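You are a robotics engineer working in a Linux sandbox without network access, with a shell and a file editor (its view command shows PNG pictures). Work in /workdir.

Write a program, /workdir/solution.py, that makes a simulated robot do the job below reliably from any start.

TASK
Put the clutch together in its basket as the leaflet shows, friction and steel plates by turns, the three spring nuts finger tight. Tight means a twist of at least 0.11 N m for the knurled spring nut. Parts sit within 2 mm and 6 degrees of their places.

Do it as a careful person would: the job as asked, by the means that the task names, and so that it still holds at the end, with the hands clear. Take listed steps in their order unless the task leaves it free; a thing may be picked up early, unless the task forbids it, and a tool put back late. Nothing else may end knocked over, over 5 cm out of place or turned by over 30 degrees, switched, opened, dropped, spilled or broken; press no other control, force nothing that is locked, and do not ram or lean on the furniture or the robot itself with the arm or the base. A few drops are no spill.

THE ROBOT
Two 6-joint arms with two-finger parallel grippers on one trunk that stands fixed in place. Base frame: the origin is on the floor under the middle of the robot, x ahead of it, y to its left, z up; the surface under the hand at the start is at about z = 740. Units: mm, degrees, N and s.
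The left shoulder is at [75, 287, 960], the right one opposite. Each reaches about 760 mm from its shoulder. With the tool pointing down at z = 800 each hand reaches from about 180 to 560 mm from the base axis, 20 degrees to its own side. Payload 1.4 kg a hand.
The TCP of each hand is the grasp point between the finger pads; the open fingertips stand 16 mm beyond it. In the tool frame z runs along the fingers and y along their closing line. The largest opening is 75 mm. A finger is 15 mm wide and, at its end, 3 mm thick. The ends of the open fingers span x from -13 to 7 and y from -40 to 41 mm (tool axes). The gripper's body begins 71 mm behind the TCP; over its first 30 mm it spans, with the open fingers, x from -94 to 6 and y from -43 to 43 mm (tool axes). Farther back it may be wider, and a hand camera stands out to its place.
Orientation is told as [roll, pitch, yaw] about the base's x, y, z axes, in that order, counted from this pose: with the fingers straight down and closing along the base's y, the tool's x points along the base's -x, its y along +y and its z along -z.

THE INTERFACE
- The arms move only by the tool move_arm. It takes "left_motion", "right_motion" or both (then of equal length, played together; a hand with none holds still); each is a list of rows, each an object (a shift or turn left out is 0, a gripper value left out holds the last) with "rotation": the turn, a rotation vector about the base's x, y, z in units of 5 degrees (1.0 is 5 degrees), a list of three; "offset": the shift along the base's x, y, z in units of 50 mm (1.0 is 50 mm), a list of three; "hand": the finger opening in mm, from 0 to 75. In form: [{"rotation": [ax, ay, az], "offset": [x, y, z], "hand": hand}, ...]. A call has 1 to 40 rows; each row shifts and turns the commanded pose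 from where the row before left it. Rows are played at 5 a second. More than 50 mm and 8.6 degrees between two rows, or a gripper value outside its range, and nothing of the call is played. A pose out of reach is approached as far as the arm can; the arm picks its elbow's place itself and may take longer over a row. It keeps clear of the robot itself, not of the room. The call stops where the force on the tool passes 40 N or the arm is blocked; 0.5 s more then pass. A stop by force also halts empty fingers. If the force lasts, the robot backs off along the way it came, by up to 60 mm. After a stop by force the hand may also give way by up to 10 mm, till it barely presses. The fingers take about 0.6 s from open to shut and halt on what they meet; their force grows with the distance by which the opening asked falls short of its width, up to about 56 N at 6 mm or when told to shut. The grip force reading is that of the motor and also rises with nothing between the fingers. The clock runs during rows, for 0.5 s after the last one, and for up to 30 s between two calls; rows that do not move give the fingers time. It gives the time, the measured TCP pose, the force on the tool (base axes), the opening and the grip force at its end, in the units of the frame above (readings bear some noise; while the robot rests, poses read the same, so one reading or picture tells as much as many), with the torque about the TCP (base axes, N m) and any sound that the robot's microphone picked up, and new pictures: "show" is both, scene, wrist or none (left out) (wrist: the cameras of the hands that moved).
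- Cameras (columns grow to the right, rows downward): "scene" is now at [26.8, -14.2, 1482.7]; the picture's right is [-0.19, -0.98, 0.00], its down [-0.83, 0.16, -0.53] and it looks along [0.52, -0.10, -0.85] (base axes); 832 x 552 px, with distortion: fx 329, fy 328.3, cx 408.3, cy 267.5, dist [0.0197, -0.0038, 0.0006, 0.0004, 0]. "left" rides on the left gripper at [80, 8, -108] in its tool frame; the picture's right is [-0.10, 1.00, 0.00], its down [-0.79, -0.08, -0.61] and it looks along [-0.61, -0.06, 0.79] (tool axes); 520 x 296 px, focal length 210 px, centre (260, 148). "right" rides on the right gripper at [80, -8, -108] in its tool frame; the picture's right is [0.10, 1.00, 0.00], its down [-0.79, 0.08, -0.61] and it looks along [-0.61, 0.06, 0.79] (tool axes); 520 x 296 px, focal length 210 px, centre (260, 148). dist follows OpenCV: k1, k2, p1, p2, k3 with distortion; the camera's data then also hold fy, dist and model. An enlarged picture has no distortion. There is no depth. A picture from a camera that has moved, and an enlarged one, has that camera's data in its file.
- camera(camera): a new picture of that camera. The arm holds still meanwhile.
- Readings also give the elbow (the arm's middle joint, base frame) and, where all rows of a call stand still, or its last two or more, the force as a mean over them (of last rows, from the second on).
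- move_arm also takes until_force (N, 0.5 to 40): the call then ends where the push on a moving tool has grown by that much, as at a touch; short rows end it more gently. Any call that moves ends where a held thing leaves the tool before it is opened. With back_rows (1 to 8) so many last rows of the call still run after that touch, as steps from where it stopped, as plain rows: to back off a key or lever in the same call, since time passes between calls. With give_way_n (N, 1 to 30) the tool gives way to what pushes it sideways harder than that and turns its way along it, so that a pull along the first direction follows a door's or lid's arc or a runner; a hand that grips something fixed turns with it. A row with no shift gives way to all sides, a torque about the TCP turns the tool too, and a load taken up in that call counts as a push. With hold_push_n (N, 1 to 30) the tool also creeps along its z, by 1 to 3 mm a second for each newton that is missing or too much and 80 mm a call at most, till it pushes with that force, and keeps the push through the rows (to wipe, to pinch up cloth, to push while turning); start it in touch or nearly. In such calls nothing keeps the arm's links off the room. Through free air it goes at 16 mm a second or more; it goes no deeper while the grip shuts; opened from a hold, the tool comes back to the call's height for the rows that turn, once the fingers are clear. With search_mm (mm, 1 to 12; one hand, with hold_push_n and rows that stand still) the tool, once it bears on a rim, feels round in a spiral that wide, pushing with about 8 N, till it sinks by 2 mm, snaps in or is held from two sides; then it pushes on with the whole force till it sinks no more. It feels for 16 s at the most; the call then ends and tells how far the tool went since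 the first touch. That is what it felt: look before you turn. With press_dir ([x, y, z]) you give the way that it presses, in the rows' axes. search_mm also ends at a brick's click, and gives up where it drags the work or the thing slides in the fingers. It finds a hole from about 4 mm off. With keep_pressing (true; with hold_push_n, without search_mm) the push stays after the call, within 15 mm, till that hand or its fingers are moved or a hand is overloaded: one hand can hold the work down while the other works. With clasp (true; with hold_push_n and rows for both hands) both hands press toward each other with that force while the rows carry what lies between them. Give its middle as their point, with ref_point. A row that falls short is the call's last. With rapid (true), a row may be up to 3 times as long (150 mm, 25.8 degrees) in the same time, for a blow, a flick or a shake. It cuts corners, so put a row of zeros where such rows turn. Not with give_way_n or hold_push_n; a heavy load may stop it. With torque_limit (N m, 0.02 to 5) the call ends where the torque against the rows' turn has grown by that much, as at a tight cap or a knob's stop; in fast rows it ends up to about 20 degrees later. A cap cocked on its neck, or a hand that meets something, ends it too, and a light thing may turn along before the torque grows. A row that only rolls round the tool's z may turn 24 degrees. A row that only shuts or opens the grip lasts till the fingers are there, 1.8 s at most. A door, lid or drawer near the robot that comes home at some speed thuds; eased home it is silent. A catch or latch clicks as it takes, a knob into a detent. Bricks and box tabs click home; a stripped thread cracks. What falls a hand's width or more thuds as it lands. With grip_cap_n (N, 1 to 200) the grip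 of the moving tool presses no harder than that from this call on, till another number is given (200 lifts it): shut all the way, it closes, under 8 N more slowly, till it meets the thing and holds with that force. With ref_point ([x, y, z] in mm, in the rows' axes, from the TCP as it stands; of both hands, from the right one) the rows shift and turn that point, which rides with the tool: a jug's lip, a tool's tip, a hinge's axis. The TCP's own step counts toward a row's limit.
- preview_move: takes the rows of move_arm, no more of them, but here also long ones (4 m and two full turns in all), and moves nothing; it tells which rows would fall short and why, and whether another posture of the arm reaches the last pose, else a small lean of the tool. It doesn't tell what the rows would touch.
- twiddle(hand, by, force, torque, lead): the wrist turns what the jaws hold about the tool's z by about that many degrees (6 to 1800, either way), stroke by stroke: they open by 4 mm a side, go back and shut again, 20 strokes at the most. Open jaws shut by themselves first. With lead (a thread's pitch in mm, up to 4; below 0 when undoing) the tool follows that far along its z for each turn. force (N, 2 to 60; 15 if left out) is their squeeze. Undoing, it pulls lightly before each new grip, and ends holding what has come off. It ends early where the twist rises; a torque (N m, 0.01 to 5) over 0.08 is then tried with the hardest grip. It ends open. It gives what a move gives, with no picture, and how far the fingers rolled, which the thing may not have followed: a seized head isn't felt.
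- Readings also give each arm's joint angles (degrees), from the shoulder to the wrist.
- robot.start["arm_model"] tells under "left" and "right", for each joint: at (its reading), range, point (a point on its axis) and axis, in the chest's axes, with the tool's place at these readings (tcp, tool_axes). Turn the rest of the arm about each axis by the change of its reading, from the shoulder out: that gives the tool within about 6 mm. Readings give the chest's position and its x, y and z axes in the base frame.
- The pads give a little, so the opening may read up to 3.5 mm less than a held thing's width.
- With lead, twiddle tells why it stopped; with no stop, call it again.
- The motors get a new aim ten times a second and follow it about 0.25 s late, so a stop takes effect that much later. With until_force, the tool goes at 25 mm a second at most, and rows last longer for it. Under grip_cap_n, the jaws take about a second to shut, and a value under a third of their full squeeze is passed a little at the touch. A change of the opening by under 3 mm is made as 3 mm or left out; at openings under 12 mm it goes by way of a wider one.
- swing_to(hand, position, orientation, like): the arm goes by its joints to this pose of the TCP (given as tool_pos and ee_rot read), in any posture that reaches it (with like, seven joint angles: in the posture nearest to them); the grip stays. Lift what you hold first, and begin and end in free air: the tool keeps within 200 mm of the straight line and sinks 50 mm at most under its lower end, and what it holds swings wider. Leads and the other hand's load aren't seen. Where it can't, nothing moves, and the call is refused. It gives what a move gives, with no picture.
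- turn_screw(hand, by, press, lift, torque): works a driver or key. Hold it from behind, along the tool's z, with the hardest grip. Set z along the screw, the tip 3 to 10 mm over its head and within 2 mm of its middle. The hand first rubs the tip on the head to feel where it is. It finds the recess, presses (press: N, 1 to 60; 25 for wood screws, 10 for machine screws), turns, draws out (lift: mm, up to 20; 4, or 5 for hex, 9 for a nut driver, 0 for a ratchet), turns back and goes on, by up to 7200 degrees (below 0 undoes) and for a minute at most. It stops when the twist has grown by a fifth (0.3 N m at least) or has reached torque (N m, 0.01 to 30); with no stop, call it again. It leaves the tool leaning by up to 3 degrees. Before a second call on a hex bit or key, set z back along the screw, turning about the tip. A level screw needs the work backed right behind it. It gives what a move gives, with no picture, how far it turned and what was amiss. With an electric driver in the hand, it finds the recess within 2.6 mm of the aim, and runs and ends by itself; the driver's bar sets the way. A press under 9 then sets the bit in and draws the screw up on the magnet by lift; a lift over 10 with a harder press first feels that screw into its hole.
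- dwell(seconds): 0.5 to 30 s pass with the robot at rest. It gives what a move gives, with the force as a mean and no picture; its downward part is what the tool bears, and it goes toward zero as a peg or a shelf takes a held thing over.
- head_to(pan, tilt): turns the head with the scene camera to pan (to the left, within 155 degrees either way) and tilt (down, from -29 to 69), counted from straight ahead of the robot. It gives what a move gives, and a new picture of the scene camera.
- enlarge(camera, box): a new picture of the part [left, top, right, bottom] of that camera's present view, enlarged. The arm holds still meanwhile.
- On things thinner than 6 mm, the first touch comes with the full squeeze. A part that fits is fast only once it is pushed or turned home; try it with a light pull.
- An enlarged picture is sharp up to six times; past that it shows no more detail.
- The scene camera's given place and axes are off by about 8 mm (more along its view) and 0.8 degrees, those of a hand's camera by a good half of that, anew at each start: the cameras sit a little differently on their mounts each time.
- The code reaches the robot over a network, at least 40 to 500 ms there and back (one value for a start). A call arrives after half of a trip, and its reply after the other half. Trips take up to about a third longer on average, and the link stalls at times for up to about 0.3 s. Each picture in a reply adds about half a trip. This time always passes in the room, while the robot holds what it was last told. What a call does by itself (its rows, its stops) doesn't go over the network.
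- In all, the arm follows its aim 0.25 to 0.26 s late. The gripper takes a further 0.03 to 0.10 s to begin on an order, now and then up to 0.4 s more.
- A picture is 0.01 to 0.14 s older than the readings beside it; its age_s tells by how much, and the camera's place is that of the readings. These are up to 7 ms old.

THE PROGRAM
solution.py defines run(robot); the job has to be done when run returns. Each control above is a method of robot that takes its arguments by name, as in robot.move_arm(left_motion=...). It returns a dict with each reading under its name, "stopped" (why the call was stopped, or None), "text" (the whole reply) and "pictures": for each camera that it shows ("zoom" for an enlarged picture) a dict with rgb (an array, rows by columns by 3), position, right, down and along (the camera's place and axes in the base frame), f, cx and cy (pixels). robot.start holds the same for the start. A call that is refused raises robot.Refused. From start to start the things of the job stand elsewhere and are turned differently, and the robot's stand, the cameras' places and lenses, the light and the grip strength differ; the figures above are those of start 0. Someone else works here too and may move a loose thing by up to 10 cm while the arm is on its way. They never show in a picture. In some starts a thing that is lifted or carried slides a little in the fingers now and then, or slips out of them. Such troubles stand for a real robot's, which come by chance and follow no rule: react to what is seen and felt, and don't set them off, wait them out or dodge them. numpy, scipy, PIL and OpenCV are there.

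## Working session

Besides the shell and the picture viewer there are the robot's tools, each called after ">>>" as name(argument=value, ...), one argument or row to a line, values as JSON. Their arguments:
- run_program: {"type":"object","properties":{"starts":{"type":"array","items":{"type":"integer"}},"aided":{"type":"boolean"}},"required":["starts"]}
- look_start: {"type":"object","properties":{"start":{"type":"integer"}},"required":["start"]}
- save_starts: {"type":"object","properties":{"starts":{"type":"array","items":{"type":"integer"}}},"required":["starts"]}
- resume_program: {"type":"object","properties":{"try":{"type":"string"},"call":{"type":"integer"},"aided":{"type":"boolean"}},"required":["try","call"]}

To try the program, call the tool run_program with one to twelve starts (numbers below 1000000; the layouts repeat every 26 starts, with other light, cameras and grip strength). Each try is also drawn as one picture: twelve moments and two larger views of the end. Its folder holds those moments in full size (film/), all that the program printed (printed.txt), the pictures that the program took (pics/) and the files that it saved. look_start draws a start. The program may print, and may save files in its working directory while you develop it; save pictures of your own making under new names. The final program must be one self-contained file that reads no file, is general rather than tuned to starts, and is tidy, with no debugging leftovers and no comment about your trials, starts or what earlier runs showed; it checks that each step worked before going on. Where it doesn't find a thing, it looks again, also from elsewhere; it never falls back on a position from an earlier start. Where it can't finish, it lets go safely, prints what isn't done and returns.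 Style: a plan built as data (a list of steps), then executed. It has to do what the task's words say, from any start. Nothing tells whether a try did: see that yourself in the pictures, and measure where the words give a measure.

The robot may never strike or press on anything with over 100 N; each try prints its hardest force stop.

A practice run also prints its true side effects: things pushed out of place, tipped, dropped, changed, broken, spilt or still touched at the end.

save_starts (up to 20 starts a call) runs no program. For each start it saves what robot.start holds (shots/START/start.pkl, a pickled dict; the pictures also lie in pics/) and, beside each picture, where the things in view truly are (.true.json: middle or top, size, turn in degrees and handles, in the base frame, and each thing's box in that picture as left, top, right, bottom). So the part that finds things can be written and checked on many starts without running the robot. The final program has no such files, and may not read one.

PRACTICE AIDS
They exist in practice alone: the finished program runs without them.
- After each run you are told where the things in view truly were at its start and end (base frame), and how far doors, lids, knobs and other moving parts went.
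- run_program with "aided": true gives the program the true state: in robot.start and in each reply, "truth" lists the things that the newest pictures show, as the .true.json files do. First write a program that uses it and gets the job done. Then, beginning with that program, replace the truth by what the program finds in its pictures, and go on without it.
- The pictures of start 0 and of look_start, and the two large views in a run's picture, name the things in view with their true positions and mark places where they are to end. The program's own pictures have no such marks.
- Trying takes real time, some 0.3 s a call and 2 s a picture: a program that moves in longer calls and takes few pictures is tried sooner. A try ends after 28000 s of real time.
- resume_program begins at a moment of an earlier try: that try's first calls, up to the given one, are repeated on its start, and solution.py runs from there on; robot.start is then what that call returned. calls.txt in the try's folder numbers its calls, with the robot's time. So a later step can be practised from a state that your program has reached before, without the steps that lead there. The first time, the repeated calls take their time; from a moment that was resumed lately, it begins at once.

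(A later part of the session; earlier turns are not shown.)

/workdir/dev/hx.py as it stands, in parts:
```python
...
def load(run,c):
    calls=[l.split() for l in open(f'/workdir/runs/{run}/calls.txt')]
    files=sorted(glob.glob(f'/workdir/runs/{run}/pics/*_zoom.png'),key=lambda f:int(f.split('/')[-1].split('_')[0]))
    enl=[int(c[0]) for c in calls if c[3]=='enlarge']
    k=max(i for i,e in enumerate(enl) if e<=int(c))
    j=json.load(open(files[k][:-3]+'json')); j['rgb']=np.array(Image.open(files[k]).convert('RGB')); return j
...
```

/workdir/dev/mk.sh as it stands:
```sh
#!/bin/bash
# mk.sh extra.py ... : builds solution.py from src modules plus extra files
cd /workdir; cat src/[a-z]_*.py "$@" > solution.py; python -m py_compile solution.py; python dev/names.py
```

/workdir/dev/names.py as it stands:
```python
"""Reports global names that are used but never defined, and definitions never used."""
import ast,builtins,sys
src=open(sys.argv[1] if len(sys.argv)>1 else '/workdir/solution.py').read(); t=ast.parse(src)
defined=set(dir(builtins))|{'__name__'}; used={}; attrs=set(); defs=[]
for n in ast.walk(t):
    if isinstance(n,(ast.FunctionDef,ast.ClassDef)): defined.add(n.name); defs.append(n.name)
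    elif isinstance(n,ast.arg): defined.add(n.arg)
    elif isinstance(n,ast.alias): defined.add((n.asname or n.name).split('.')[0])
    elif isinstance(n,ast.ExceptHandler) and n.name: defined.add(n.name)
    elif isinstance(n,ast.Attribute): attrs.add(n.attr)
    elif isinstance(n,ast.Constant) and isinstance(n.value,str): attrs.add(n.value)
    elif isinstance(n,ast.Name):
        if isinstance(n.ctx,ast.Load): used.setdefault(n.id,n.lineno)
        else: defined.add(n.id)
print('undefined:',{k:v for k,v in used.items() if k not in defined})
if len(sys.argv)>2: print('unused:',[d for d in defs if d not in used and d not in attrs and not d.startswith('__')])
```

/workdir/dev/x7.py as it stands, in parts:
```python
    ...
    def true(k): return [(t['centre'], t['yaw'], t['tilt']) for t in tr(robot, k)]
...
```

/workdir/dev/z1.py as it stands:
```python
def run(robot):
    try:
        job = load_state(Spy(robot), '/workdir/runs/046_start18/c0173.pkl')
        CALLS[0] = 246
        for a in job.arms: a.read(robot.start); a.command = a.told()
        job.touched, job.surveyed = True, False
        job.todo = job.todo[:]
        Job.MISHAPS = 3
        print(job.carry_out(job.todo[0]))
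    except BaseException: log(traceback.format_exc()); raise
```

```bash
cd /workdir && dev/mk.sh dev/dbg.py dev/z1.py && ls runs | tail -5 && ls shots | head -30 && python - <<'E'
import json,glob,math
for f in sorted(glob.glob('shots/*/pics/*scene*.true.json'))[:20]:
    d=json.load(open(f))
    t=d if isinstance(d,list) else d.get('things',d)
    if f==sorted(glob.glob('shots/*/pics/*scene*.true.json'))[0]: print(json.dumps(t)[:900])
E
```

```text
undefined: {}
046_start23
046_start230
046_start231
046_start232
047_start18
0
1
10
11
12
13
14
15
16
17
18
19
2
20
21
22
23
24
3
4
5
6
7
8
9
[{"name": "clutch hub", "centre": [619.0, 114.0, 775.0], "size": [106.0, 106.0, 51.0], "yaw": 101.0, "tilt": 0, "foot_top_z": [749.0, 800.0], "box": [320, 229, 341, 245]}, {"name": "friction plate", "centre": [580.0, 255.0, 760.0], "size": [119.0, 109.0, 4.0], "yaw": -90.0, "tilt": 0, "foot_top_z": [758.0, 761.0], "box": [244, 243, 278, 277]}, {"name": "steel clutch plate", "centre": [580.0, -205.0, 759.0], "size": [108.0, 108.0, 2.0], "yaw": -90.0, "tilt": 0, "foot_top_z": [758.0, 760.0], "box": [417, 216, 456, 247]}, {"name": "friction plate", "centre": [415.0, 255.0, 760.0], "size": [119.0, 109.0, 4.0], "yaw": -90.0, "tilt": 0, "foot_top_z": [758.0, 761.0], "box": [240, 295, 286, 339]}, {"name": "steel clutch plate", "centre": [580.0, -355.0, 759.0], "size": [108.0, 108.0, 2.0], "yaw": -90.0, "tilt": 0, "foot_top_z": [758.0, 760.0], "box": [480, 230, 490, 238]}, {"name": "friction pla
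```

```bash
cd /workdir && python - <<'E'
import json,glob,math,collections
m=collections.defaultdict(lambda:1e9)
for f in sorted(glob.glob('shots/*/pics/*scene*.true.json')):
    t=json.load(open(f))
    b=[x for x in t if 'basket' in x['name']]
    if not b: continue
    b=b[0]['centre']
    for x in t:
        m[x['name']]=min(m[x['name']],math.hypot(x['centre'][0]-b[0],x['centre'][1]-b[1]))
print(dict(m))
E
```

```text
Traceback (most recent call last):
  File "<stdin>", line 5, in <module>
TypeError: string indices must be integers, not 'str'
```

>>> resume_program(
  try="046_start18",
  call=246,
)

```text
start 18: the program ran to its end; ended at 650 s after 141 calls; force stops 0; side effects: none; picture: runs/048_start18/film.png
truly, at the start (base frame, mm): clutch hub middle [659.0, 108.0, 775.0], turned -154.0 degrees; friction plate middle [680.0, 255.0, 760.0], turned -90.0 degrees; steel clutch plate middle [680.0, -205.0, 759.0], turned -90.0 degrees; friction plate middle [515.0, 255.0, 760.0], turned -90.0 degrees; steel clutch plate middle [680.0, -355.0, 759.0], turned -90.0 degrees; friction plate middle [515.0, 105.0, 760.0], turned -90.0 degrees; pressure plate middle [496.0, -400.0, 759.0], turned 66.0 degrees; clutch spring middle [530.0, -78.0, 759.0], turned 52.0 degrees; clutch spring middle [521.0, -137.0, 759.0], turned -115.0 degrees; clutch spring middle [524.0, -253.0, 759.0], turned 134.0 degrees; knurled spring nut middle [434.0, -102.0, 755.0], turned -152.0 degrees; knurled spring nut middle [446.0, -169.0, 755.0], turned 128.0 degrees; knurled spring nut middle [490.0, -240.0, 755.0], turned -90.0 degrees; clutch parts board middle [595.0, -50.0, 749.0], turned -90.0 degrees; clutch basket middle [665.0, -50.0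, 778.0], turned -90.0 degrees
truly, at the end (base frame, mm): clutch hub middle [665.0, -50.0, 811.0], turned 150.0 degrees; friction plate middle [680.0, 255.0, 760.0], turned -90.0 degrees; steel clutch plate middle [680.0, -205.0, 759.0], turned -90.0 degrees; friction plate middle [665.0, -50.0, 796.0], turned -150.0 degrees; steel clutch plate middle [665.0, -50.0, 793.0], turned -30.0 degrees; friction plate middle [665.0, -50.0, 791.0], turned -90.0 degrees; pressure plate middle [496.0, -400.0, 759.0], turned 66.0 degrees; clutch spring middle [530.0, -78.0, 759.0], turned 52.0 degrees; clutch spring middle [521.0, -137.0, 759.0], turned -115.0 degrees; clutch spring middle [524.0, -253.0, 759.0], turned 134.0 degrees; knurled spring nut middle [434.0, -102.0, 755.0], turned -152.0 degrees; knurled spring nut middle [446.0, -169.0, 755.0], turned 128.0 degrees; knurled spring nut middle [490.0, -240.0, 755.0], turned -90.0 degrees; clutch basket middle [665.0, -50.0, 778.0], turned -90.0 degrees; clutch parts board middle [595.0, -50.0, 749.0], turned -90.0 degrees; leaflet middle [920.0, -200.0, 873.0], turned -87.0 degrees
True
```

```bash
cd /workdir; cat runs/048_start18/printed.txt | head; ls runs/048_start18 | head -30; cat dev/st.sh; python - <<'E'
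import json,glob,math,collections
m=collections.defaultdict(lambda:1e9)
for f in sorted(glob.glob('shots/*/pics/*scene*.true.json')):
    t=json.load(open(f)); t=t if isinstance(t,list) else t['things']
    b=[x for x in t if 'basket' in x['name']]
    if not b: continue
    b=b[0]['centre']
    for x in t:
        m[x['name']]=min(m[x['name']],math.hypot(x['centre'][0]-b[0],x['centre'][1]-b[1]))
print(dict(m))
E
```

```text
True
anchor.txt
c0246.pkl
calls.txt
f076.jpg
f077.jpg
f078.jpg
f079.jpg
f080.jpg
f081.jpg
f082.jpg
f083.jpg
f084.jpg
f085.jpg
f086.jpg
f087.jpg
f088.jpg
f089.jpg
f090.jpg
f091.jpg
f092.jpg
f093.jpg
f094.jpg
f095.jpg
f096.jpg
f097.jpg
f098.jpg
f099.jpg
f100.jpg
f101.jpg
f102.jpg
#!/bin/bash
# st.sh RUN : short status of each start of a run
for r in /workdir/runs/$1_start*; do echo "== $(basename $r) $(tail -1 $r/log.txt | cut -c1-60) jumps $(grep -c 'anchor jump' $r/log.txt)"; awk '/=====/{s=$4" "$5" "$6" "$7" "$8} /!!|SOUND|STOPPED|REFUSED| rub [^-]| relay \[| seek/{print s " |" $0}' $r/log.txt | sed 's/  */ /g' | cut -c1-${2:-150}; done
{'clutch hub': 150.88074761214565, 'friction plate': 215.6965461012299, 'steel clutch plate': 155.72411502397438, 'pressure plate': 315.67388235329196, 'clutch spring': 121.45781160551181, 'knurled spring nut': 128.70508925446578, 'clutch parts board': 70.0, 'clutch basket': 0.0, 'leaflet': 293.42460701175014}
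```

View /workdir/runs/048_start18/film.png

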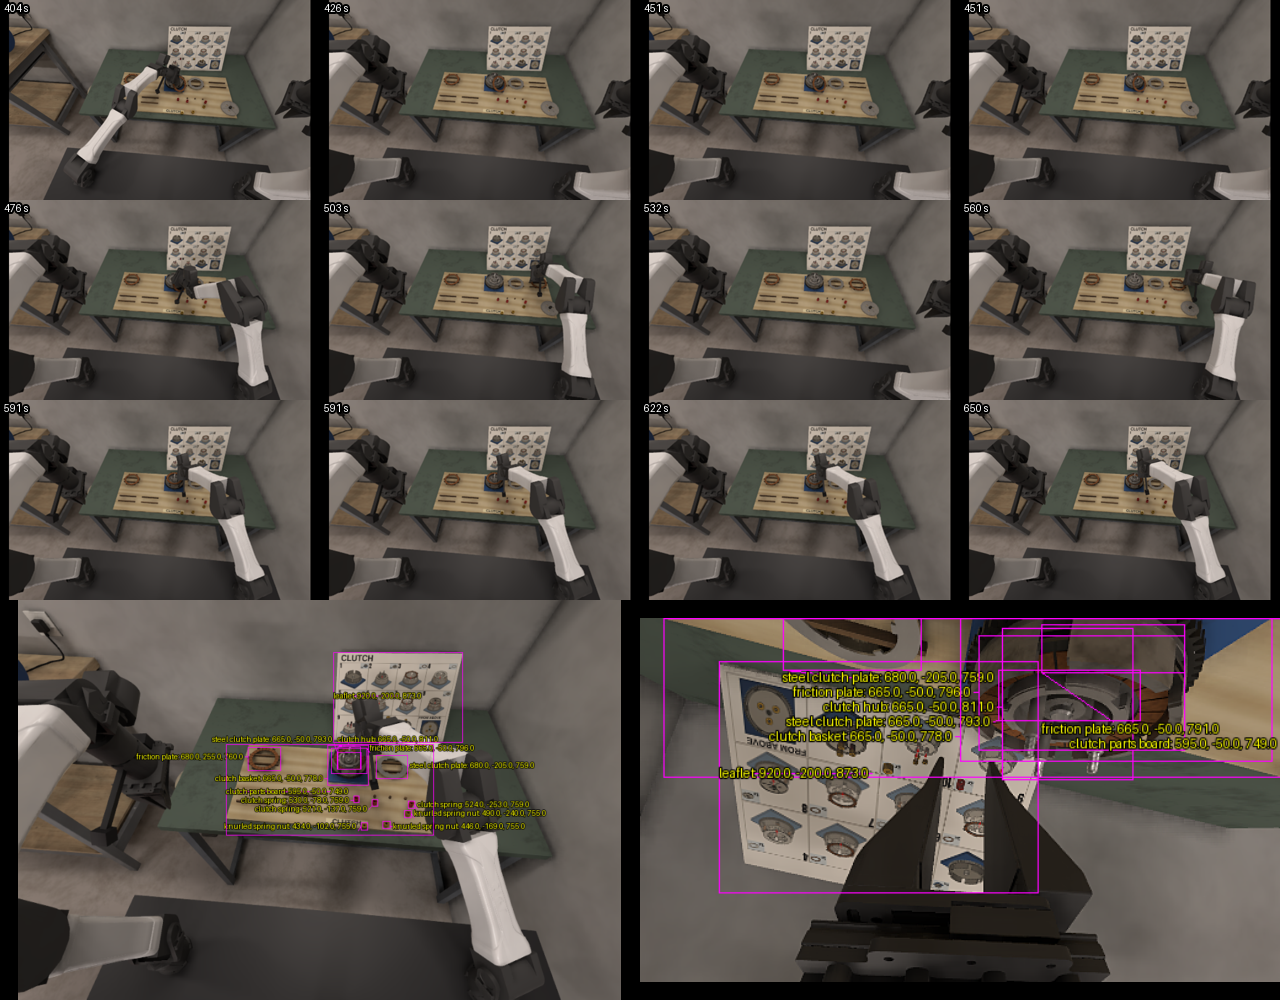

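```bash
cd /workdir && cat src/a_geometry.py src/c_belief.py src/f_cell.py src/h_plan.py
```

```text
"""Puts the clutch together: hub, friction and steel plates by turns, pressure plate, springs, nuts.

Outlines of the parts are fitted to the pictures. Each fit feeds one joint estimate of where the parts lie and of how
the arms and cameras differ from their readings, and the hands are steered by that estimate.
Lengths are in mm and angles in degrees. A frame is a 4 x 4 matrix; a motion is six numbers, a shift and a turn.
"""
import collections
import contextlib
import functools
import itertools
import math

import cv2
import numpy as np
from numpy.linalg import inv, norm

DEG = math.pi / 180
UP = np.array([0.0, 0.0, 1.0])


class Mishap(Exception):
    """Something went otherwise than planned; the step has to look again."""


# ---------------------------------------------------------------------------------------------------------- geometry

def unit(v):
    return v / (norm(v, axis=-1, keepdims=True) + 1e-12)


def wrap(angle, period=360.0):
    return (angle + period / 2) % period - period / 2


def polar(r, angle, z=0.0):
    return np.array([r * math.cos(angle * DEG), r * math.sin(angle * DEG), z])


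def bearing(v):
    return math.atan2(v[1], v[0]) / DEG


def rotation(turn):
    return cv2.Rodrigues(np.asarray(turn, float) * DEG)[0]


def frame(place=(0, 0, 0), axes=np.eye(3)):
    T = np.eye(4)
    T[:3, :3], T[:3, 3] = axes, place
    return T


def upright(place=(0, 0, 0), yaw=0.0):
    return frame(place, rotation(UP * yaw))


def tipped(angle, toward):
    """The axes of a thing whose top leans by angle toward a bearing."""
    return rotation(UP * toward) @ rotation([0, angle, 0])


def put(T, points):
    return np.asarray(points, float) @ T[:3, :3].T + T[:3, 3]


def moved(T, motion):
    return frame(T[:3, 3] + motion[:3], rotation(motion[3:]) @ T[:3, :3])


def raised(T, height):
    return frame(T[:3, 3] + UP * height, T[:3, :3])


def gap(A, B):
    """The motion that takes frame A to frame B."""
    return np.r_[B[:3, 3] - A[:3, 3], cv2.Rodrigues(B[:3, :3] @ A[:3, :3].T)[0].ravel() / DEG]


def apart(a, b):
    """The level distance between two points."""
    return norm(a[:2] - b[:2])


def lean(T):
    return math.acos(np.clip(T[2, 2], -1, 1)) / DEG


def yaw_of(T):
    return bearing([T[0, 0] + T[1, 1], T[1, 0] - T[0, 1]])


def carried(rates, lever):
    """From the rates of motion of a frame, those of a point that rides on it at this lever."""
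    return np.vstack([rates[:3] + np.cross(rates[3:].T, lever).T * DEG, rates[3:]])


def turned(axes, rates):
    return np.vstack([axes @ rates[:3], axes @ rates[3:]])


def tool_axes(heading, tilt, roll=0.0):
    """The tool's axes when it leans out by tilt toward heading."""
    return rotation(UP * heading) @ rotation([0, -tilt, 0]) @ rotation([roll, 0, 0]) @ np.diag([-1.0, 1, -1])


# ---------------------------------------------------------------------------------------------------- joint estimate

class Belief:
    """The joint uncertainty of all links, kept by a Kalman filter."""

    def __init__(self):
        self.cov, self.links = np.zeros((0, 0)), []

    def admit(self, link, size):
        self.links.append(link)
        self.cov = np.pad(self.cov, (0, size))
        return slice(len(self.cov) - size, len(self.cov))

    def dismiss(self, link):
        self.cov = np.delete(np.delete(self.cov, link.at, 0), link.at, 1)
        self.links.remove(link)
        start = 0
        for other in self.links:
            other.at = slice(start, start + other.at.stop - other.at.start)
            start = other.at.stop

    def learn(self, camera, sightings):
        """Takes in sightings: (link, its frame in the camera's, the information and the pull of the picture on it)."""
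        links, frames, informations, pulls = zip(*sightings)
        H = np.zeros((6 * len(links),) * 2)
        for i, information in enumerate(informations):
            H[6 * i:6 * i + 6, 6 * i:6 * i + 6] = information
        done = np.zeros(len(self.cov))
        for _ in range(3):
            now, rates = zip(*[link.seen_from(camera) for link in links])
            J = np.vstack(rates)
            off = np.concatenate([gap(a, b) for a, b in zip(frames, now)]) - J @ done
            gain = self.cov @ J.T @ inv(np.eye(len(H)) + H @ J @ self.cov @ J.T)
            step = gain @ (np.concatenate(pulls) - H @ off) - done
            for link in self.links:
                link.absorb(step[link.at])
            done += step
        self.cov = self.cov - gain @ H @ J @ self.cov
        self.cov = (self.cov + self.cov.T) / 2


class Link:
    """A frame that rides on a parent, at a place known up to sigma along and about its own axes."""

    def __init__(self, belief, parent, local, sigma, shape=None):
        self.belief, self.shape, self.score = belief, shape, 0.0
        self.at = belief.admit(self, len(sigma))
        self.hang(parent, local, sigma)

    def hang(self, parent, local, sigma):
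        self.parent, self.local = parent, local
        self.loosen(sigma, keep=0.0)

    def loosen(self, sigma, keep=1.0):
        cov = self.belief.cov
        cov[self.at] *= keep
        cov[:, self.at] *= keep
        cov[self.at, self.at] += np.diag(np.square(sigma))

    def jostle(self, pivot, sigma):
        """Allows for a motion along and about the parent's axes, at a pivot in the parent's frame."""
        rates = turned(self.local[:3, :3].T, carried(np.diag(sigma), self.local[:3, 3] - pivot))
        self.belief.cov[self.at, self.at] += rates @ rates.T

    def absorb(self, step):
        self.local = self.local @ moved(np.eye(4), step)

    def own_rates(self):
        return turned(self.local[:3, :3], np.eye(6))

    @property
    def T(self):
        return self.local if self.parent is None else self.parent.T @ self.local

    @property
    def place(self):
        return self.T[:3, 3]

    def state(self):
        """The frame, and its rates of motion with each unknown."""
        T, rates = self.parent.state() if self.parent else (np.eye(4), np.zeros((6, len(self.belief.cov))))
        rates = carried(rates, T[:3, :3] @ self.local[:3, 3])
        rates[:, self.at] = turned(T[:3, :3], self.own_rates())
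        return T @ self.local, rates

    def seen_from(self, other):
        (A, a), (B, b) = other.state(), self.state()
        return inv(A) @ B, turned(A[:3, :3].T, b - carried(a, B[:3, 3] - A[:3, 3]))

    def fit(self, view, links, screens):
        """Fits these links, of which this is the first, to a view."""
        return Fit(view, links, screens).search()

    def doubt(self, other):
        """How far the place relative to another link may be off, as a standard deviation."""
        J = self.seen_from(other)[1][:3]
        return math.sqrt(np.linalg.eigvalsh(J @ self.belief.cov @ J.T)[-1])


# --------------------------------------------------------------------------------------------------------- work cell

class Part(Link):
    def __init__(self, belief, kind, parent, T, sigma):
        super().__init__(belief, parent, inv(parent.T) @ T, sigma, SHAPES[kind])
        self.kind, self.taken_at = kind, None


class Spring(Part):
    """How its wire is turned about the axis is sought in each picture, and kept out of the frame that the hands go by."""
    phase = 0.0

    def absorb(self, step):
        self.phase += step[5]
        super().absorb(step * [1, 1, 1, 1, 1, 0])

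    def seen_from(self, other):
        T, rates = super().seen_from(other)
        return T @ upright(yaw=self.phase), rates

    def fit(self, view, links, screens):
        self.shape = SHAPES['patch' if isinstance(view, RedView) else 'spring']
        if isinstance(view, RedView):
            return super().fit(view, links, screens)
        self.loosen([0, 0, 0, 0, 0, 20])
        fits = {}
        for self.phase in range(0, 360, 60):
            fits[self.phase] = super().fit(view, links, screens)
        self.phase = max(fits, key=lambda phase: fits[phase].score)
        return fits[self.phase]


class Cell:
    """The robot, its cameras and the parts, with all that is believed about them."""
    SEEN, SURE = 0.3, 0.42

    def __init__(self, robot):
        self.robot, self.belief = robot, Belief()
        self.board = Link(self.belief, None, frame(UP * BOARD), [0, 0, 6, 0, 0, 0])
        self.arms = [Arm(robot, self.belief, side) for side in ('left', 'right')]
        self.lens = robot.start['pictures']['scene']
        self.head = Link(self.belief, None, told_frame(self.lens), np.zeros(6))
        self.scene = Link(self.belief, self.head, np.eye(4), [8, 8, 12, 0.7, 0.7, 0.7])
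        self.parts, self.basket, self.arm, self.mishaps = [], None, self.arms[0], 0

    def add(self, kind, T, sigma, parent=None):
        self.parts.append((Spring if kind == 'spring' else Part)(self.belief, kind, parent or self.board, T, sigma))
        return self.parts[-1]

    def remove(self, part):
        if part in self.parts:
            self.parts.remove(part)
            self.belief.dismiss(part)

    def all(self, kind):
        return [p for p in self.parts if p.kind == kind]

    def loose(self, kinds=KINDS):
        return [p for p in self.parts if p.kind in kinds and p.parent is self.board]

    def off_board(self, points):
        """How far points lie outside the board's outline; below 0 inside."""
        return (np.abs(put(inv(self.basket.T), points)[..., :2] - BOARD_MIDDLE) - BOARD_HALF).max(-1)

    def ground(self, points):
        """The height of the board, or beside it of the table, under these points."""
        return self.board.place[2] - BOARD_THICKNESS * (self.off_board(points) > 0.5)

    def zoom(self, arm, points, margins):
        """An enlarged picture of these points, by the arm's camera or, with no arm, by the scene camera."""
        camera, lens, name = (arm.camera, arm.lens, arm.side) if arm else (self.scene, self.lens, 'scene')
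        size, points = np.array(lens['rgb'].shape[1::-1]), put(inv(camera.T), points)
        scale = lens['f'] / np.maximum(points[:, 2:], 40)
        uv, slack = points[:, :2] * scale + [lens['cx'], lens['cy']], np.reshape(margins, (-1, 1)) * scale
        low, high = np.clip((uv - slack).min(0), 0, size), np.clip((uv + slack).max(0), 0, size)
        half = size / 2 * np.clip(((high - low) / size).max(), 1 / 6, 1)
        middle = np.clip((low + high) / 2, half, size - half)
        box = [int(round(v)) for v in (*(middle - half), *(middle + half))]
        shot = self.robot.enlarge(camera=name, box=box)['pictures']['zoom']
        f, centre = np.array([shot['f'], shot.get('fy', shot['f'])]), np.array([shot['cx'], shot['cy']]) - 0.5
        return View(shot['rgb'], f, centre, camera)

    def picture(self, arm, links):
        """An enlarged picture that holds these links, wherever they may be."""
        camera = arm.camera if arm else self.scene
        points = [put(link.T, link.shape.outline(put(inv(link.T), camera.place))[0]) for link in links]
        return self.zoom(arm, np.vstack(points), np.repeat([4 + 2 * link.doubt(camera) for link in links], [len(p) for p in points]))

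    def fit(self, view, links):
        near = [p for p in self.parts if p.kind != 'peg' and any(norm(p.place - link.place) < 150 for link in links)]
        return links[0].fit(view, links, near + [arm.hand for arm in self.arms])

    def find(self, view, links, widen=None):
        """Fits the links to the view, learns from those that are found there, and tells whether the first one is.

        Where that one fits worse than it should, widen() allows for more, which stands if it makes the fit better."""
        first, fit = links[0], self.fit(view, links)
        if widen and fit.scores.get(first, 0) < max(self.SURE, 0.85 * first.score):
            cov = self.belief.cov.copy()
            widen()
            wider = self.fit(view, links)
            if wider.scores.get(first, 0) > fit.scores.get(first, 0) + 0.06:
                fit = wider
            else:
                self.belief.cov = cov
        fit.seen = {i: seen for i, seen in fit.seen.items() if fit.scores[links[i]] >= self.SEEN}
        if 0 in fit.seen:
            first.score = fit.scores[first]
            fit.commit()
        return 0 in fit.seen

    def turn_head(self, pan, tilt):
        picture = self.robot.head_to(pan=float(pan), tilt=float(tilt))['pictures']['scene']
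        self.head.hang(None, told_frame(picture), [1.5, 1.5, 1.5, 0.2, 0.2, 0.2])

    def park(self, arm):
        """Folds the arm high at its own side, out of the way of the other and of the view."""
        side = np.sign(arm.foot[1])
        place = np.array([290, side * np.clip(side * self.basket.place[1] + 390 if self.basket else 340, 300, 430), BOARD + 295])
        if norm(arm.hand.place - place) > 60:
            arm.travel(frame(place, tool_axes(bearing(place - arm.foot), 15)))

    def use(self, arm):
        """Parks the other arm, or with no arm both."""
        for other in self.arms:
            if other is not arm:
                self.park(other)
        self.arm = arm or self.arm


def hand_at(tip, heading, tilt):
    """The hand's frame that has the leading corner of the fingertips at tip."""
    axes = tool_axes(heading, tilt)
    return frame(tip - axes @ TIP, axes)


# ----------------------------------------------------------------------------------------------------- grip planning

Grip = collections.namedtuple('Grip', 'frame width opening cost')
Move = collections.namedtuple('Move', 'cost part arm grip flip seat')
TILTS = (10, 20, 28, 35, 41, 46, 50, 54, 58)


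def pinch(middle, heading, tilt, depth, back=0.0):
    """The hand's frame that has middle between the pads, the fingertips reaching so far below it."""
    slope, height = math.tan(abs(tilt) * DEG), min(depth, 6.0)
    ahead = (min(height / slope, 12 * math.cos(tilt * DEG)) - height * slope) / 2 + back
    corner = TIP if tilt > 0 else np.array([Fingers.BACK[-1], 0, TIP[2]])
    axes = tool_axes(heading, tilt)
    return frame(np.array(middle) - polar(ahead * np.sign(tilt), heading, depth) - axes @ corner, axes)


@functools.lru_cache(maxsize=None)
def grips_of(kind):
    """The ways to hold a part, in its own frame, the best first."""
    grips = []
    for tilt in TILTS + (-20,) * (kind in SMALL) + (62, 66, 70) * (kind == 'hub'):
        cost = ((tilt - 25) / 20) ** 2
        if kind == 'hub':
            grips += [Grip(pinch(polar(11.25 if k % 2 else -11.25, 60 * k, 30), 60 * k, tilt, 6), 48, 60, cost) for k in range(6)]
            for stud, swing in itertools.product(THREE, range(-45, 46, 15)):
                grips.append(Grip(pinch(polar(STUD_CIRCLE, stud, 31), stud + 180 + swing, tilt, 6), 9, 23, cost + 4))
        elif kind in RINGS:
            spans = {'friction plate': ((41.5, 54), (41.5, 59.9)), 'steel plate': ((37.75, 54), (33.75, 54))}[kind]
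            for angle, side, (depth, extra) in itertools.product(range(0, 360, 30), (-90, 90), ((5, 0), (3, 4), (1, 8))):
                inner, outer = spans[angle in SIX]
                site = polar((inner + outer) / 2, angle, 1)
                grips.append(Grip(pinch(site, angle + side, tilt, depth), outer - inner, outer - inner + 10, cost + extra))
        else:
            width, height = {'pressure plate': (15.9, 15), 'spring': (15, 16.5), 'nut': (18, 9)}[kind]
            for heading, slack, back in itertools.product(range(0, 360, 15), (12, 6), (0, 4.5)):
                grips.append(Grip(pinch(UP * height, heading, tilt, 6, back), width, width + slack, cost + (12 - slack) / 3 + back / 2))
    return sorted(grips, key=lambda grip: grip.cost)


def lying_grips(part):
    """The ways to hold a spring or nut that lies on its side from above, in its own frame."""
    width, middle = 2 * part.shape.solids[0].r, put(part.T, UP * part.shape.height / 2)
    return [Grip(inv(part.T) @ pinch(middle, bearing(way * part.T[:3, 2]), tilt, 6, back), width, width + slack, (12 - slack) / 3 + back / 2)
            for way, tilt, slack, back in itertools.product((1, -1), (28, 20, 10, 3, -8), (12, 6), (0, 4.5))]


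def toward(grip):
    """The level direction from a part's axis to where it is gripped."""
    return unit(put(grip.frame, TIP) * [1, 1, 0])


def stationed(rise, dip, grip):
    """A part's frame so far over its place, its side opposite the grip dipping."""
    return frame(UP * rise, rotation(-dip * np.cross(UP, toward(grip))))


class Planner:
    """Rates poses of the hands by reach and by clearance."""
    BLOCKED, CAMERA = 30.0, (80, 0, -108)
    CROWDING = {0.0: BLOCKED, 0.5: 4.0, 1.5: 1.5, 3.0: 0.5, 6.0: 0.0}

    def __init__(self, cell, part):
        self.cell, self.part, self.known = cell, part, {}
        self.others = [(p.shape, p.place, inv(p.T)) for p in cell.parts if p is not part]

    @classmethod
    def strain(cls, arm, T):
        """How hard a pose is for the arm; infinite when it is out of reach or brings the camera too near the trunk."""
        swing = wrap(bearing(T[:3, 1]) - 90 - bearing(T[:3, 3] - arm.foot))
        if abs(swing) > 85 or abs(T[2, 1]) > 0.45 or apart(put(T, UP * -150), arm.foot) > 650:
            return math.inf
        q, miss = arm.solve(T, arm.ready(T))
        room = np.minimum(q - arm.chain.range[:, 0], arm.chain.range[:, 1] - q).min()
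        ahead, _, height = put(arm.chain.forward(q)[0], cls.CAMERA)
        if miss > 0.5 or room < 6 or ahead < np.interp(height, (848, 865), (205, 165)):
            return math.inf
        return (swing / 45) ** 2 + (max(0, 50 - q[2]) / 11) ** 2 + (max(0, 18 - room) / 8) ** 2

    def crowding(self, T, width, itself=None):
        """How near the hand comes to the ground, to the other parts and, where its frame is given, to the part itself."""
        points = put(T, Fingers.skin(round(width)))
        room = (points[:, 2] - self.cell.ground(points)).min()
        if room < -0.8:
            return math.inf
        near = [(shape, back) for shape, place, back in self.others if apart(place, T[:3, 3]) < shape.size + 170]
        near += [] if itself is None else [(self.part.shape, inv(itself))]
        return max(0.0, 2 - room) * 1.5 + sum(self.CROWDING[shape.clearance(put(back, points))] for shape, back in near)

    def cost(self, arm, T, width, itself=None):
        key = (arm.side, *np.round(T[:3].ravel(), 1))
            self.known[key] = self.strain(arm, T)
        if self.known[key] < math.inf and (key, width) not in self.known:
            self.known[key, width] = self.crowding(T, width, itself)
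        return self.known[key] + self.known.get((key, width), 0.0)

    def move(self, grips, seats, rise=0.0, dip=0.0, limit=BLOCKED):
        """The best way to bring the part to a station over one of the seats, if any costs less than limit.

        A spring or nut that has toppled may end either way up. Each mishap blurs the costs, so that other ways get tried."""
        part, best, rng = self.part, None, np.random.default_rng(self.cell.mishaps)
        flips = [np.eye(4)] + [frame(UP * part.shape.height, tipped(180, 0))] * (part.kind in SMALL)
        for grip, flip, arm in itertools.product(grips, flips, self.cell.arms):
            start, cost = part.T @ flip, grip.cost + self.cell.mishaps * rng.random()
            if cost < limit and lean(start) < 120 and lean(start @ grip.frame) > 110:
                cost += self.cost(arm, start @ grip.frame, grip.opening, start)
                for seat in seats if cost < limit else ():
                    total = cost + self.cost(arm, seat @ stationed(rise + 1.5, dip, grip) @ grip.frame, grip.width + 3)
                    if total < limit:
                        limit, best = total, Move(total, part, arm, grip, flip, seat)
        return best

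    def spots(self, step):
        """Free places on the board where the part can be laid down, each with its yaws so many degrees apart."""
        cell, part = self.cell, self.part
        if part.kind in RINGS:
            places = [rails.place + UP * rails.shape.height for rails in cell.all('rails')]
        else:
            places = put(cell.basket.T, list(itertools.product(range(-190, 51, 30), range(-330, 331, 30), [0])))
        others = [p for p in cell.parts if p is not part and not (p.kind == 'rails' and part.kind in RINGS)]
        free, room = [], 12 if part.kind in SMALL else -8
        for place in sorted(places, key=lambda p: apart(p, part.place) + 2 * abs(p[0] - 400)):
            if all(apart(place, p.place) > p.shape.size + part.shape.size + room for p in others):
                free += [place] * all(apart(place, other) > 80 for other in free)
        return [upright(place, yaw) for place in free[:4] for yaw in range(0, 360, step)]

    def beds(self):
        """Frames in which a part that lies on its side lies at a free place and aslant, so that it can be stood up."""
        T, shape, beds = self.part.T, self.part.shape, []
        for spot, turn in itertools.product(self.spots(360), (-65, 65, -115, 115)):
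            place = spot[:3, 3] + UP * shape.solids[0].r
            outward = min((place - arm.foot for arm in self.cell.arms), key=norm)
            beds.append(upright(place, bearing(outward) + turn - bearing(T[:3, 2])) @ frame(-put(T, UP * shape.height / 2)) @ T)
        return beds
```

```bash
cd /workdir && cat src/e_arm.py
```

```text
# -------------------------------------------------------------------------------------------------------------- arms

class Chain:
    """The six moving joints of an arm, as its model tells them."""
    USED, STRETCHED = [0, 1, 3, 4, 5, 6], 21.0

    def __init__(self, model, chest):
        self.at, self.range = np.array(model['at'])[self.USED], np.array(model['range'], float)[self.USED]
        self.points = put(chest, np.array(model['point'])[self.USED])
        self.axes = unit(np.array(model['axis'])[self.USED]) @ chest[:3, :3].T
        u, _, v = np.linalg.svd(np.array(model['tool_axes']).T)
        self.tool = chest @ frame(model['tcp'], u @ v)
        self.range += [2, -2]
        self.range[2, 0] = self.STRETCHED

    def forward(self, q):
        """The tool's frame and its rates of motion with each joint."""
        R, t, points, axes = np.eye(3), np.zeros(3), [], []
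        for point, axis, angle in zip(self.points, self.axes, q - self.at):
            points.append(R @ point + t)
            axes.append(R @ axis)
            R = R @ rotation(axis * angle)
            t = points[-1] - R @ point
        T = frame(t, R) @ self.tool
        return T, np.vstack([np.cross(axes, T[:3, 3] - points).T * DEG, np.transpose(axes)])

    def inverse(self, goal, q):
        """The joint angles nearest to reaching goal, and what is missing."""
        weight, (low, high) = np.array([1, 1, 1, 3.5, 3.5, 3.5]), self.range.T
        for _ in range(40):
            T, J = self.forward(q)
            miss, J = gap(T, goal) * weight, J * weight[:, None]
            J = J * np.where(J.T @ miss > 0, q < high, q > low)
            step = np.linalg.solve(J.T @ J + (0.001 + 0.1 * norm(miss)) * np.eye(6), J.T @ miss)
            q, before = np.clip(q + step, low, high), q
            if np.abs(q - before).max() < 0.003:
                break
        return q, norm(miss)


class Joints(Link):
    """Where the joints truly bring the tool: each has an offset, sags under its load and lags by its play.

    As the elbow straightens, the tool also strays, by a motion of its own over each of three spans of that angle."""
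    SIGMA = [3.0] * 6 + [0, 0.5, 0.5, 0.5, 0.3, 0] + [0.06] * 6 + [4.5, 2.5, 2.5, 0.12, 0.2, 0.25] * 3
    ONSETS, SPAN = np.array([57.0, 45.0, 33.0]), 12.0

    def __init__(self, belief, base, chain):
        super().__init__(belief, base, np.eye(4), self.SIGMA)
        self.chain, self.origin = chain, inv(base.local)
        self.errors, self.strays = np.r_[np.zeros(12), -0.16, 0, 0, 0, -0.08, -0.08], np.zeros((3, 6))
        self.q, self.side = chain.at, np.zeros(6)

    def side_at(self, q):
        """Against which side of its play each joint lies after going to q, from -1 to 1."""
        return np.clip(self.side + (q - self.q) / 0.18, -1, 1)

    def effects(self, q, side):
        T, J = self.chain.forward(q)
        load = carried(J, T[:3, :3] @ [-44, 0, -130])[2] / 5
        return np.hstack([np.eye(6), np.diag(load), np.diag(side)])

    def spans(self, q):
        return np.clip((self.ONSETS - q[2]) / self.SPAN, 0, 1)

    def stray(self, q):
        return self.spans(q) @ self.strays

    def follow(self, q):
        self.side, self.q = self.side_at(q), q
        self.absorb(np.zeros(len(self.SIGMA)))

    def absorb(self, step):
        self.errors, self.strays = self.errors + step[:18], self.strays + step[18:].reshape(3, 6)
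        effects = self.effects(self.q, self.side)
        T, J = self.chain.forward(self.q + effects @ self.errors)
        self.local = self.origin @ moved(T, self.stray(self.q))
        self.rates = np.hstack([J @ effects, np.kron(self.spans(self.q), np.eye(6))])

    def own_rates(self):
        return self.rates


class Arm:
    """One arm, steered joint by joint so that the friction of each can be made up for."""
    SCATTER = np.array([0.14, 0.25, 0.25, 0.25, 0.15, 0.15])
    STIFFNESS = np.array([80e3, 80e3, 80e3, 10e3, 10e3, 10e3])
    FRICTION, DRAG = np.array([0.2, 1.15, 0.42, 0.7, 0.55, 0.55]), 0.3
    CRUISE = BOARD + 115
    UNMODELLED = np.array([0.6, 0.6, 0.6, 0.2, 0.2, 0.2])

    def __init__(self, robot, belief, side):
        self.robot, self.side, self.reading = robot, side, robot.start
        chest = frame(robot.start['chest position'], np.transpose(robot.start['chest axes']))
        self.chain = Chain(robot.start['arm_model'][side], chest)
        self.foot = self.chain.points[0]
        self.base = Link(belief, None, frame(self.foot), [12, 12, 12, 1, 1, 1])
        self.joints = Joints(belief, self.base, self.chain)
        self.hand = Link(belief, self.joints, np.eye(4), self.UNMODELLED, Fingers())
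        self.lens = robot.start['pictures'][side]
        self.camera = Link(belief, self.hand, inv(self.told()) @ told_frame(self.lens), [4.5] * 3 + [0.5] * 3)
        self.friction, self.bias = self.FRICTION, np.array([0, 0, 0.1, 0.3, 0, 0])
        self.command, self.held = self.told(), None
        self.read(robot.start)

    def told(self):
        roll, pitch, yaw = self.reading[self.side + '_ee_rot']
        return frame(self.reading[self.side + '_tool_pos'], tool_axes(yaw, -pitch, roll))

    @property
    def q(self):
        return self.joints.q

    @property
    def width(self):
        return self.hand.shape.width

    def read(self, reading):
        self.reading = reading
        q = self.chain.inverse(self.told(), np.array(reading[self.side + '_joint angles'])[Chain.USED])[0]
        keep = math.exp(-norm(q - self.q) / 25) if norm(q - self.q) > 0.02 else 1.0
        self.joints.follow(q)
        self.hand.local = moved(np.eye(4), keep * gap(np.eye(4), self.hand.local))
        self.hand.loosen(math.sqrt(1 - keep ** 2) * (self.UNMODELLED + 0.3), keep)
        self.hand.shape.width = reading[self.side + '_width']

    def solve(self, goal, near=None):
        """The joint readings at which the hand is at goal, and what is missing."""
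        q, goal = self.q if near is None else near, inv(self.base.T @ self.joints.origin) @ goal @ inv(self.hand.local)
        for _ in range(6):
            stray = self.joints.stray(q)
            q, miss = self.chain.inverse(moved(goal, -stray), q)
            rough = q - self.joints.effects(q, self.joints.side) @ self.joints.errors
            q = q - self.joints.effects(rough, self.joints.side_at(rough)) @ self.joints.errors
            if norm(self.joints.stray(q) - stray) < 0.1 or miss > 25:
                break
        return q, miss

    def pose(self, q):
        """Where the hand is at these joint readings."""
        true = q + self.joints.effects(q, 0 * q) @ self.joints.errors
        return self.base.T @ self.joints.origin @ moved(self.chain.forward(true)[0], self.joints.stray(q)) @ self.hand.local

    def track(self, goals):
        """The joint readings for a row of poses of the hand."""
        path = [self.q]
        for goal in goals:
            path.append(self.solve(goal, path[-1])[0])
        return path[1:]

    def play(self, commands, widths, **options):
        """Sends the joints through these angles, one row each where the limits allow."""
        rows = []
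        for q, width in zip(commands, widths):
            T = self.chain.forward(np.clip(q, *self.chain.range.T))[0]
            motion, self.command = gap(self.command, T), T
            n = int(1 + max(norm(motion[:3]) / 48, norm(motion[3:]) / 8.4))
            row = {'offset': list(motion[:3] / 50 / n), 'rotation': list(motion[3:] / 5 / n)}
            rows += [row if width is None else dict(row, hand=float(width))] * n
        self.send(rows, **options)

    def send(self, rows, **options):
        for i in range(0, len(rows), 40):
            self.heed(self.robot.move_arm(**{self.side + '_motion': rows[i:i + 40]}, **options))
            if 'out of reach' in self.reading['text']:
                self.fall_short()

    def heed(self, reply):
        self.read(reply)
        if reply['stopped']:
            self.command = self.told()
            raise Mishap(reply['stopped'])

    def anchor(self):
        """Tells the robot the commanded pose outright, since rows tell only changes and what they lose adds up."""
        R = self.command[:3, :3] @ tool_axes(0, 0)
        angles = [bearing(R[2, ::-1]), -math.asin(R[2, 0]) / DEG, bearing(R[:, 0])]
        with contextlib.suppress(self.robot.Refused):
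            self.heed(self.robot.swing_to(hand=self.side, position=self.command[:3, 3].tolist(), orientation=angles,
                                          like=self.reading[self.side + '_joint angles']))

    def fall_short(self):
        """The robot has not followed the rows; its commanded pose is now the one that holds the arm where it is."""
        self.command = self.chain.forward(self.q + self.bias + self.friction * self.joints.side)[0]
        self.anchor()
        raise Mishap(f'the {self.side} arm has fallen short of a move')

    def lead_for(self, q, push):
        """How far each joint has to be led to bear what the hand holds, and to push with that or with the fingertips."""
        T, J = self.chain.forward(q)
        point, weight = (self.held.local[:3, 3], KINDS[self.held.kind].weight) if self.held else (TIP, 0.0)
        return carried(J, T[:3, :3] @ point)[:3].T @ (push + UP * weight) / DEG ** 2 / self.STIFFNESS

    def drive(self, path, width=None, pushes=0.0, touching=False, far=False):
        """Takes the joints along a path, leading each by its friction. Where it ends in free air, the lead is learnt."""
        commands, before, way = [], self.q, np.zeros(6)
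        moving = np.abs(np.array(path) - self.q).max(0) > 0.03
        for q, push in zip(path, np.broadcast_to(pushes, (len(path), 3))):
            way = np.where(np.abs(q - before) > 0.005, np.sign(q - before), way) * moving
            commands.append(q + self.bias + self.friction * way + self.lead_for(q, push))
            before = q
        self.play(commands, np.broadcast_to(width, len(path)))
        if far:
            self.anchor()
        if not touching:
            if norm(gap(self.told(), self.chain.forward(path[-1])[0]) / ([30] * 3 + [7] * 3)) > 1:
                self.fall_short()
            short = np.clip(path[-1] - self.q, -0.8, 0.8) * np.abs(way)
            self.bias = np.clip(self.bias + 0.3 * short, -1.4, 1.4)
            self.friction = np.clip(self.friction + 0.1 * short * way, 0.6 * self.FRICTION, 1.6 * self.FRICTION)

    def glide(self, *goals, pace=25.0, width=None):
        """Moves the hand along straight lines through the goals, by pace mm a row."""
        poses = []
        for here, goal in zip((self.hand.T,) + goals, goals):
            motion = gap(here, goal)
            n = int(1 + max(norm(motion[:3]), 4 * norm(motion[3:])) / pace)
            poses += [moved(here, motion * (i + 1) / n) for i in range(n)]
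        self.drive(self.track(poses), width)

    def feel(self, goal, pivot, press, reach, twist, rows=30):
        """Takes the hand down to goal and works it to and fro there, about a pivot on the hand, under a light push."""
        here, t = self.hand.T, np.arange(1.0, rows + 1)
        ahead = polar(1, bearing(here[:3, 3] - self.foot))
        swell = np.clip(np.minimum(t - 3, rows - t) / 4, 0, 1)
        waves = [swell * np.sin(2 * math.pi * t / period) for period in (7, 11, 5)]
        shifts = reach * (np.outer(waves[0], ahead) + 0.7 * np.outer(waves[1], np.cross(UP, ahead)))
        poses = []
        for share, shift, turn in zip(np.clip(t / 6, 0, 1), shifts, twist * waves[2]):
            T = moved(here, share * gap(here, goal))
            poses.append(upright(put(T, pivot) + shift, turn) @ frame(-put(T, pivot)) @ T)
        drag = self.DRAG * swell[:, None] * unit(np.gradient(shifts, axis=0))
        self.drive(self.track(poses), pushes=press * np.clip((t[:, None] - 3) / 4, 0, 1) * (drag - UP), touching=True)

    def relax(self):
        self.drive([self.q], touching=True)

    def lift(self, height=45.0):
        self.glide(raised(self.hand.T, height), pace=9)

    def aloft(self, T, near):
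        """The joint readings for a pose, raised till hand and load pass over everything and drawn in to a bent elbow."""
        points = np.vstack([Fingers.skin(20)] + ([put(self.held.local, self.held.shape.edges[0])] if self.held else []))
        T = raised(T, max(0.0, self.CRUISE - put(T, points)[:, 2].min()))
        for inward in range(0, 80, 5):
            q, miss = self.solve(frame(polar(-inward, bearing(T[:3, 3] - self.foot))) @ T, near)
            if q[2] > 25 and miss < 0.5:
                break
        return q

    def between(self, a, b):
        motion = gap(self.chain.forward(a)[0], self.chain.forward(b)[0])
        n = int(1 + max(norm(motion[:3]) / 28, norm(motion[3:]) / 6))
        return [a + (b - a) * (i + 1) / n for i in range(n)]

    def travel(self, goal, width=None):
        """Moves the hand to goal: up, across at a safe height, and down."""
        end, miss = self.solve(goal, self.ready(goal))
        if miss > 15:
            raise Mishap(f'the {self.side} hand cannot reach where it is to go')
        up, over = self.aloft(self.hand.T, self.q), self.aloft(goal, end)
        across = [self.aloft(self.pose(q), q) for q in self.between(up, over)]
        self.drive(self.between(self.q, up) + across + self.between(over, end), width, far=True)

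    def ready(self, goal):
        """A plain posture that faces goal."""
        return np.array([bearing(goal[:3, 3] - self.foot) * self.chain.axes[0, 2], 45, 80, 20, 90, 0])

    def trim(self, now, goal, tolerance):
        """Moves a frame that rides on the hand toward goal, by those joints that promise to leave the least miss."""
        J = self.chain.forward(self.q + self.joints.errors[:6])[1]
        J[:, 2] += self.joints.stray(self.q + 0.5) - self.joints.stray(self.q - 0.5)
        J = carried(J, now[:3, 3] - self.hand.place) / np.array(tolerance)[:, None]
        miss, options = gap(now, goal) / tolerance, []
        for chosen in list(itertools.product((0, 1), repeat=6))[1:]:
            A = J * chosen
            step = np.linalg.solve(A.T @ A + 0.02 * np.eye(6), A.T @ miss)
            options.append((norm(miss - A @ step) ** 2 + norm(A * self.SCATTER) ** 2, step))
        step = min(options, key=lambda o: o[0])[1]
        play = -self.joints.errors[12:] * (np.sign(step) - self.joints.side) * (step != 0)
        self.drive([self.q + step + play])

    def grip(self, width, force=200):
        self.send([{'hand': float(width)}] * 2, grip_cap_n=force)
```

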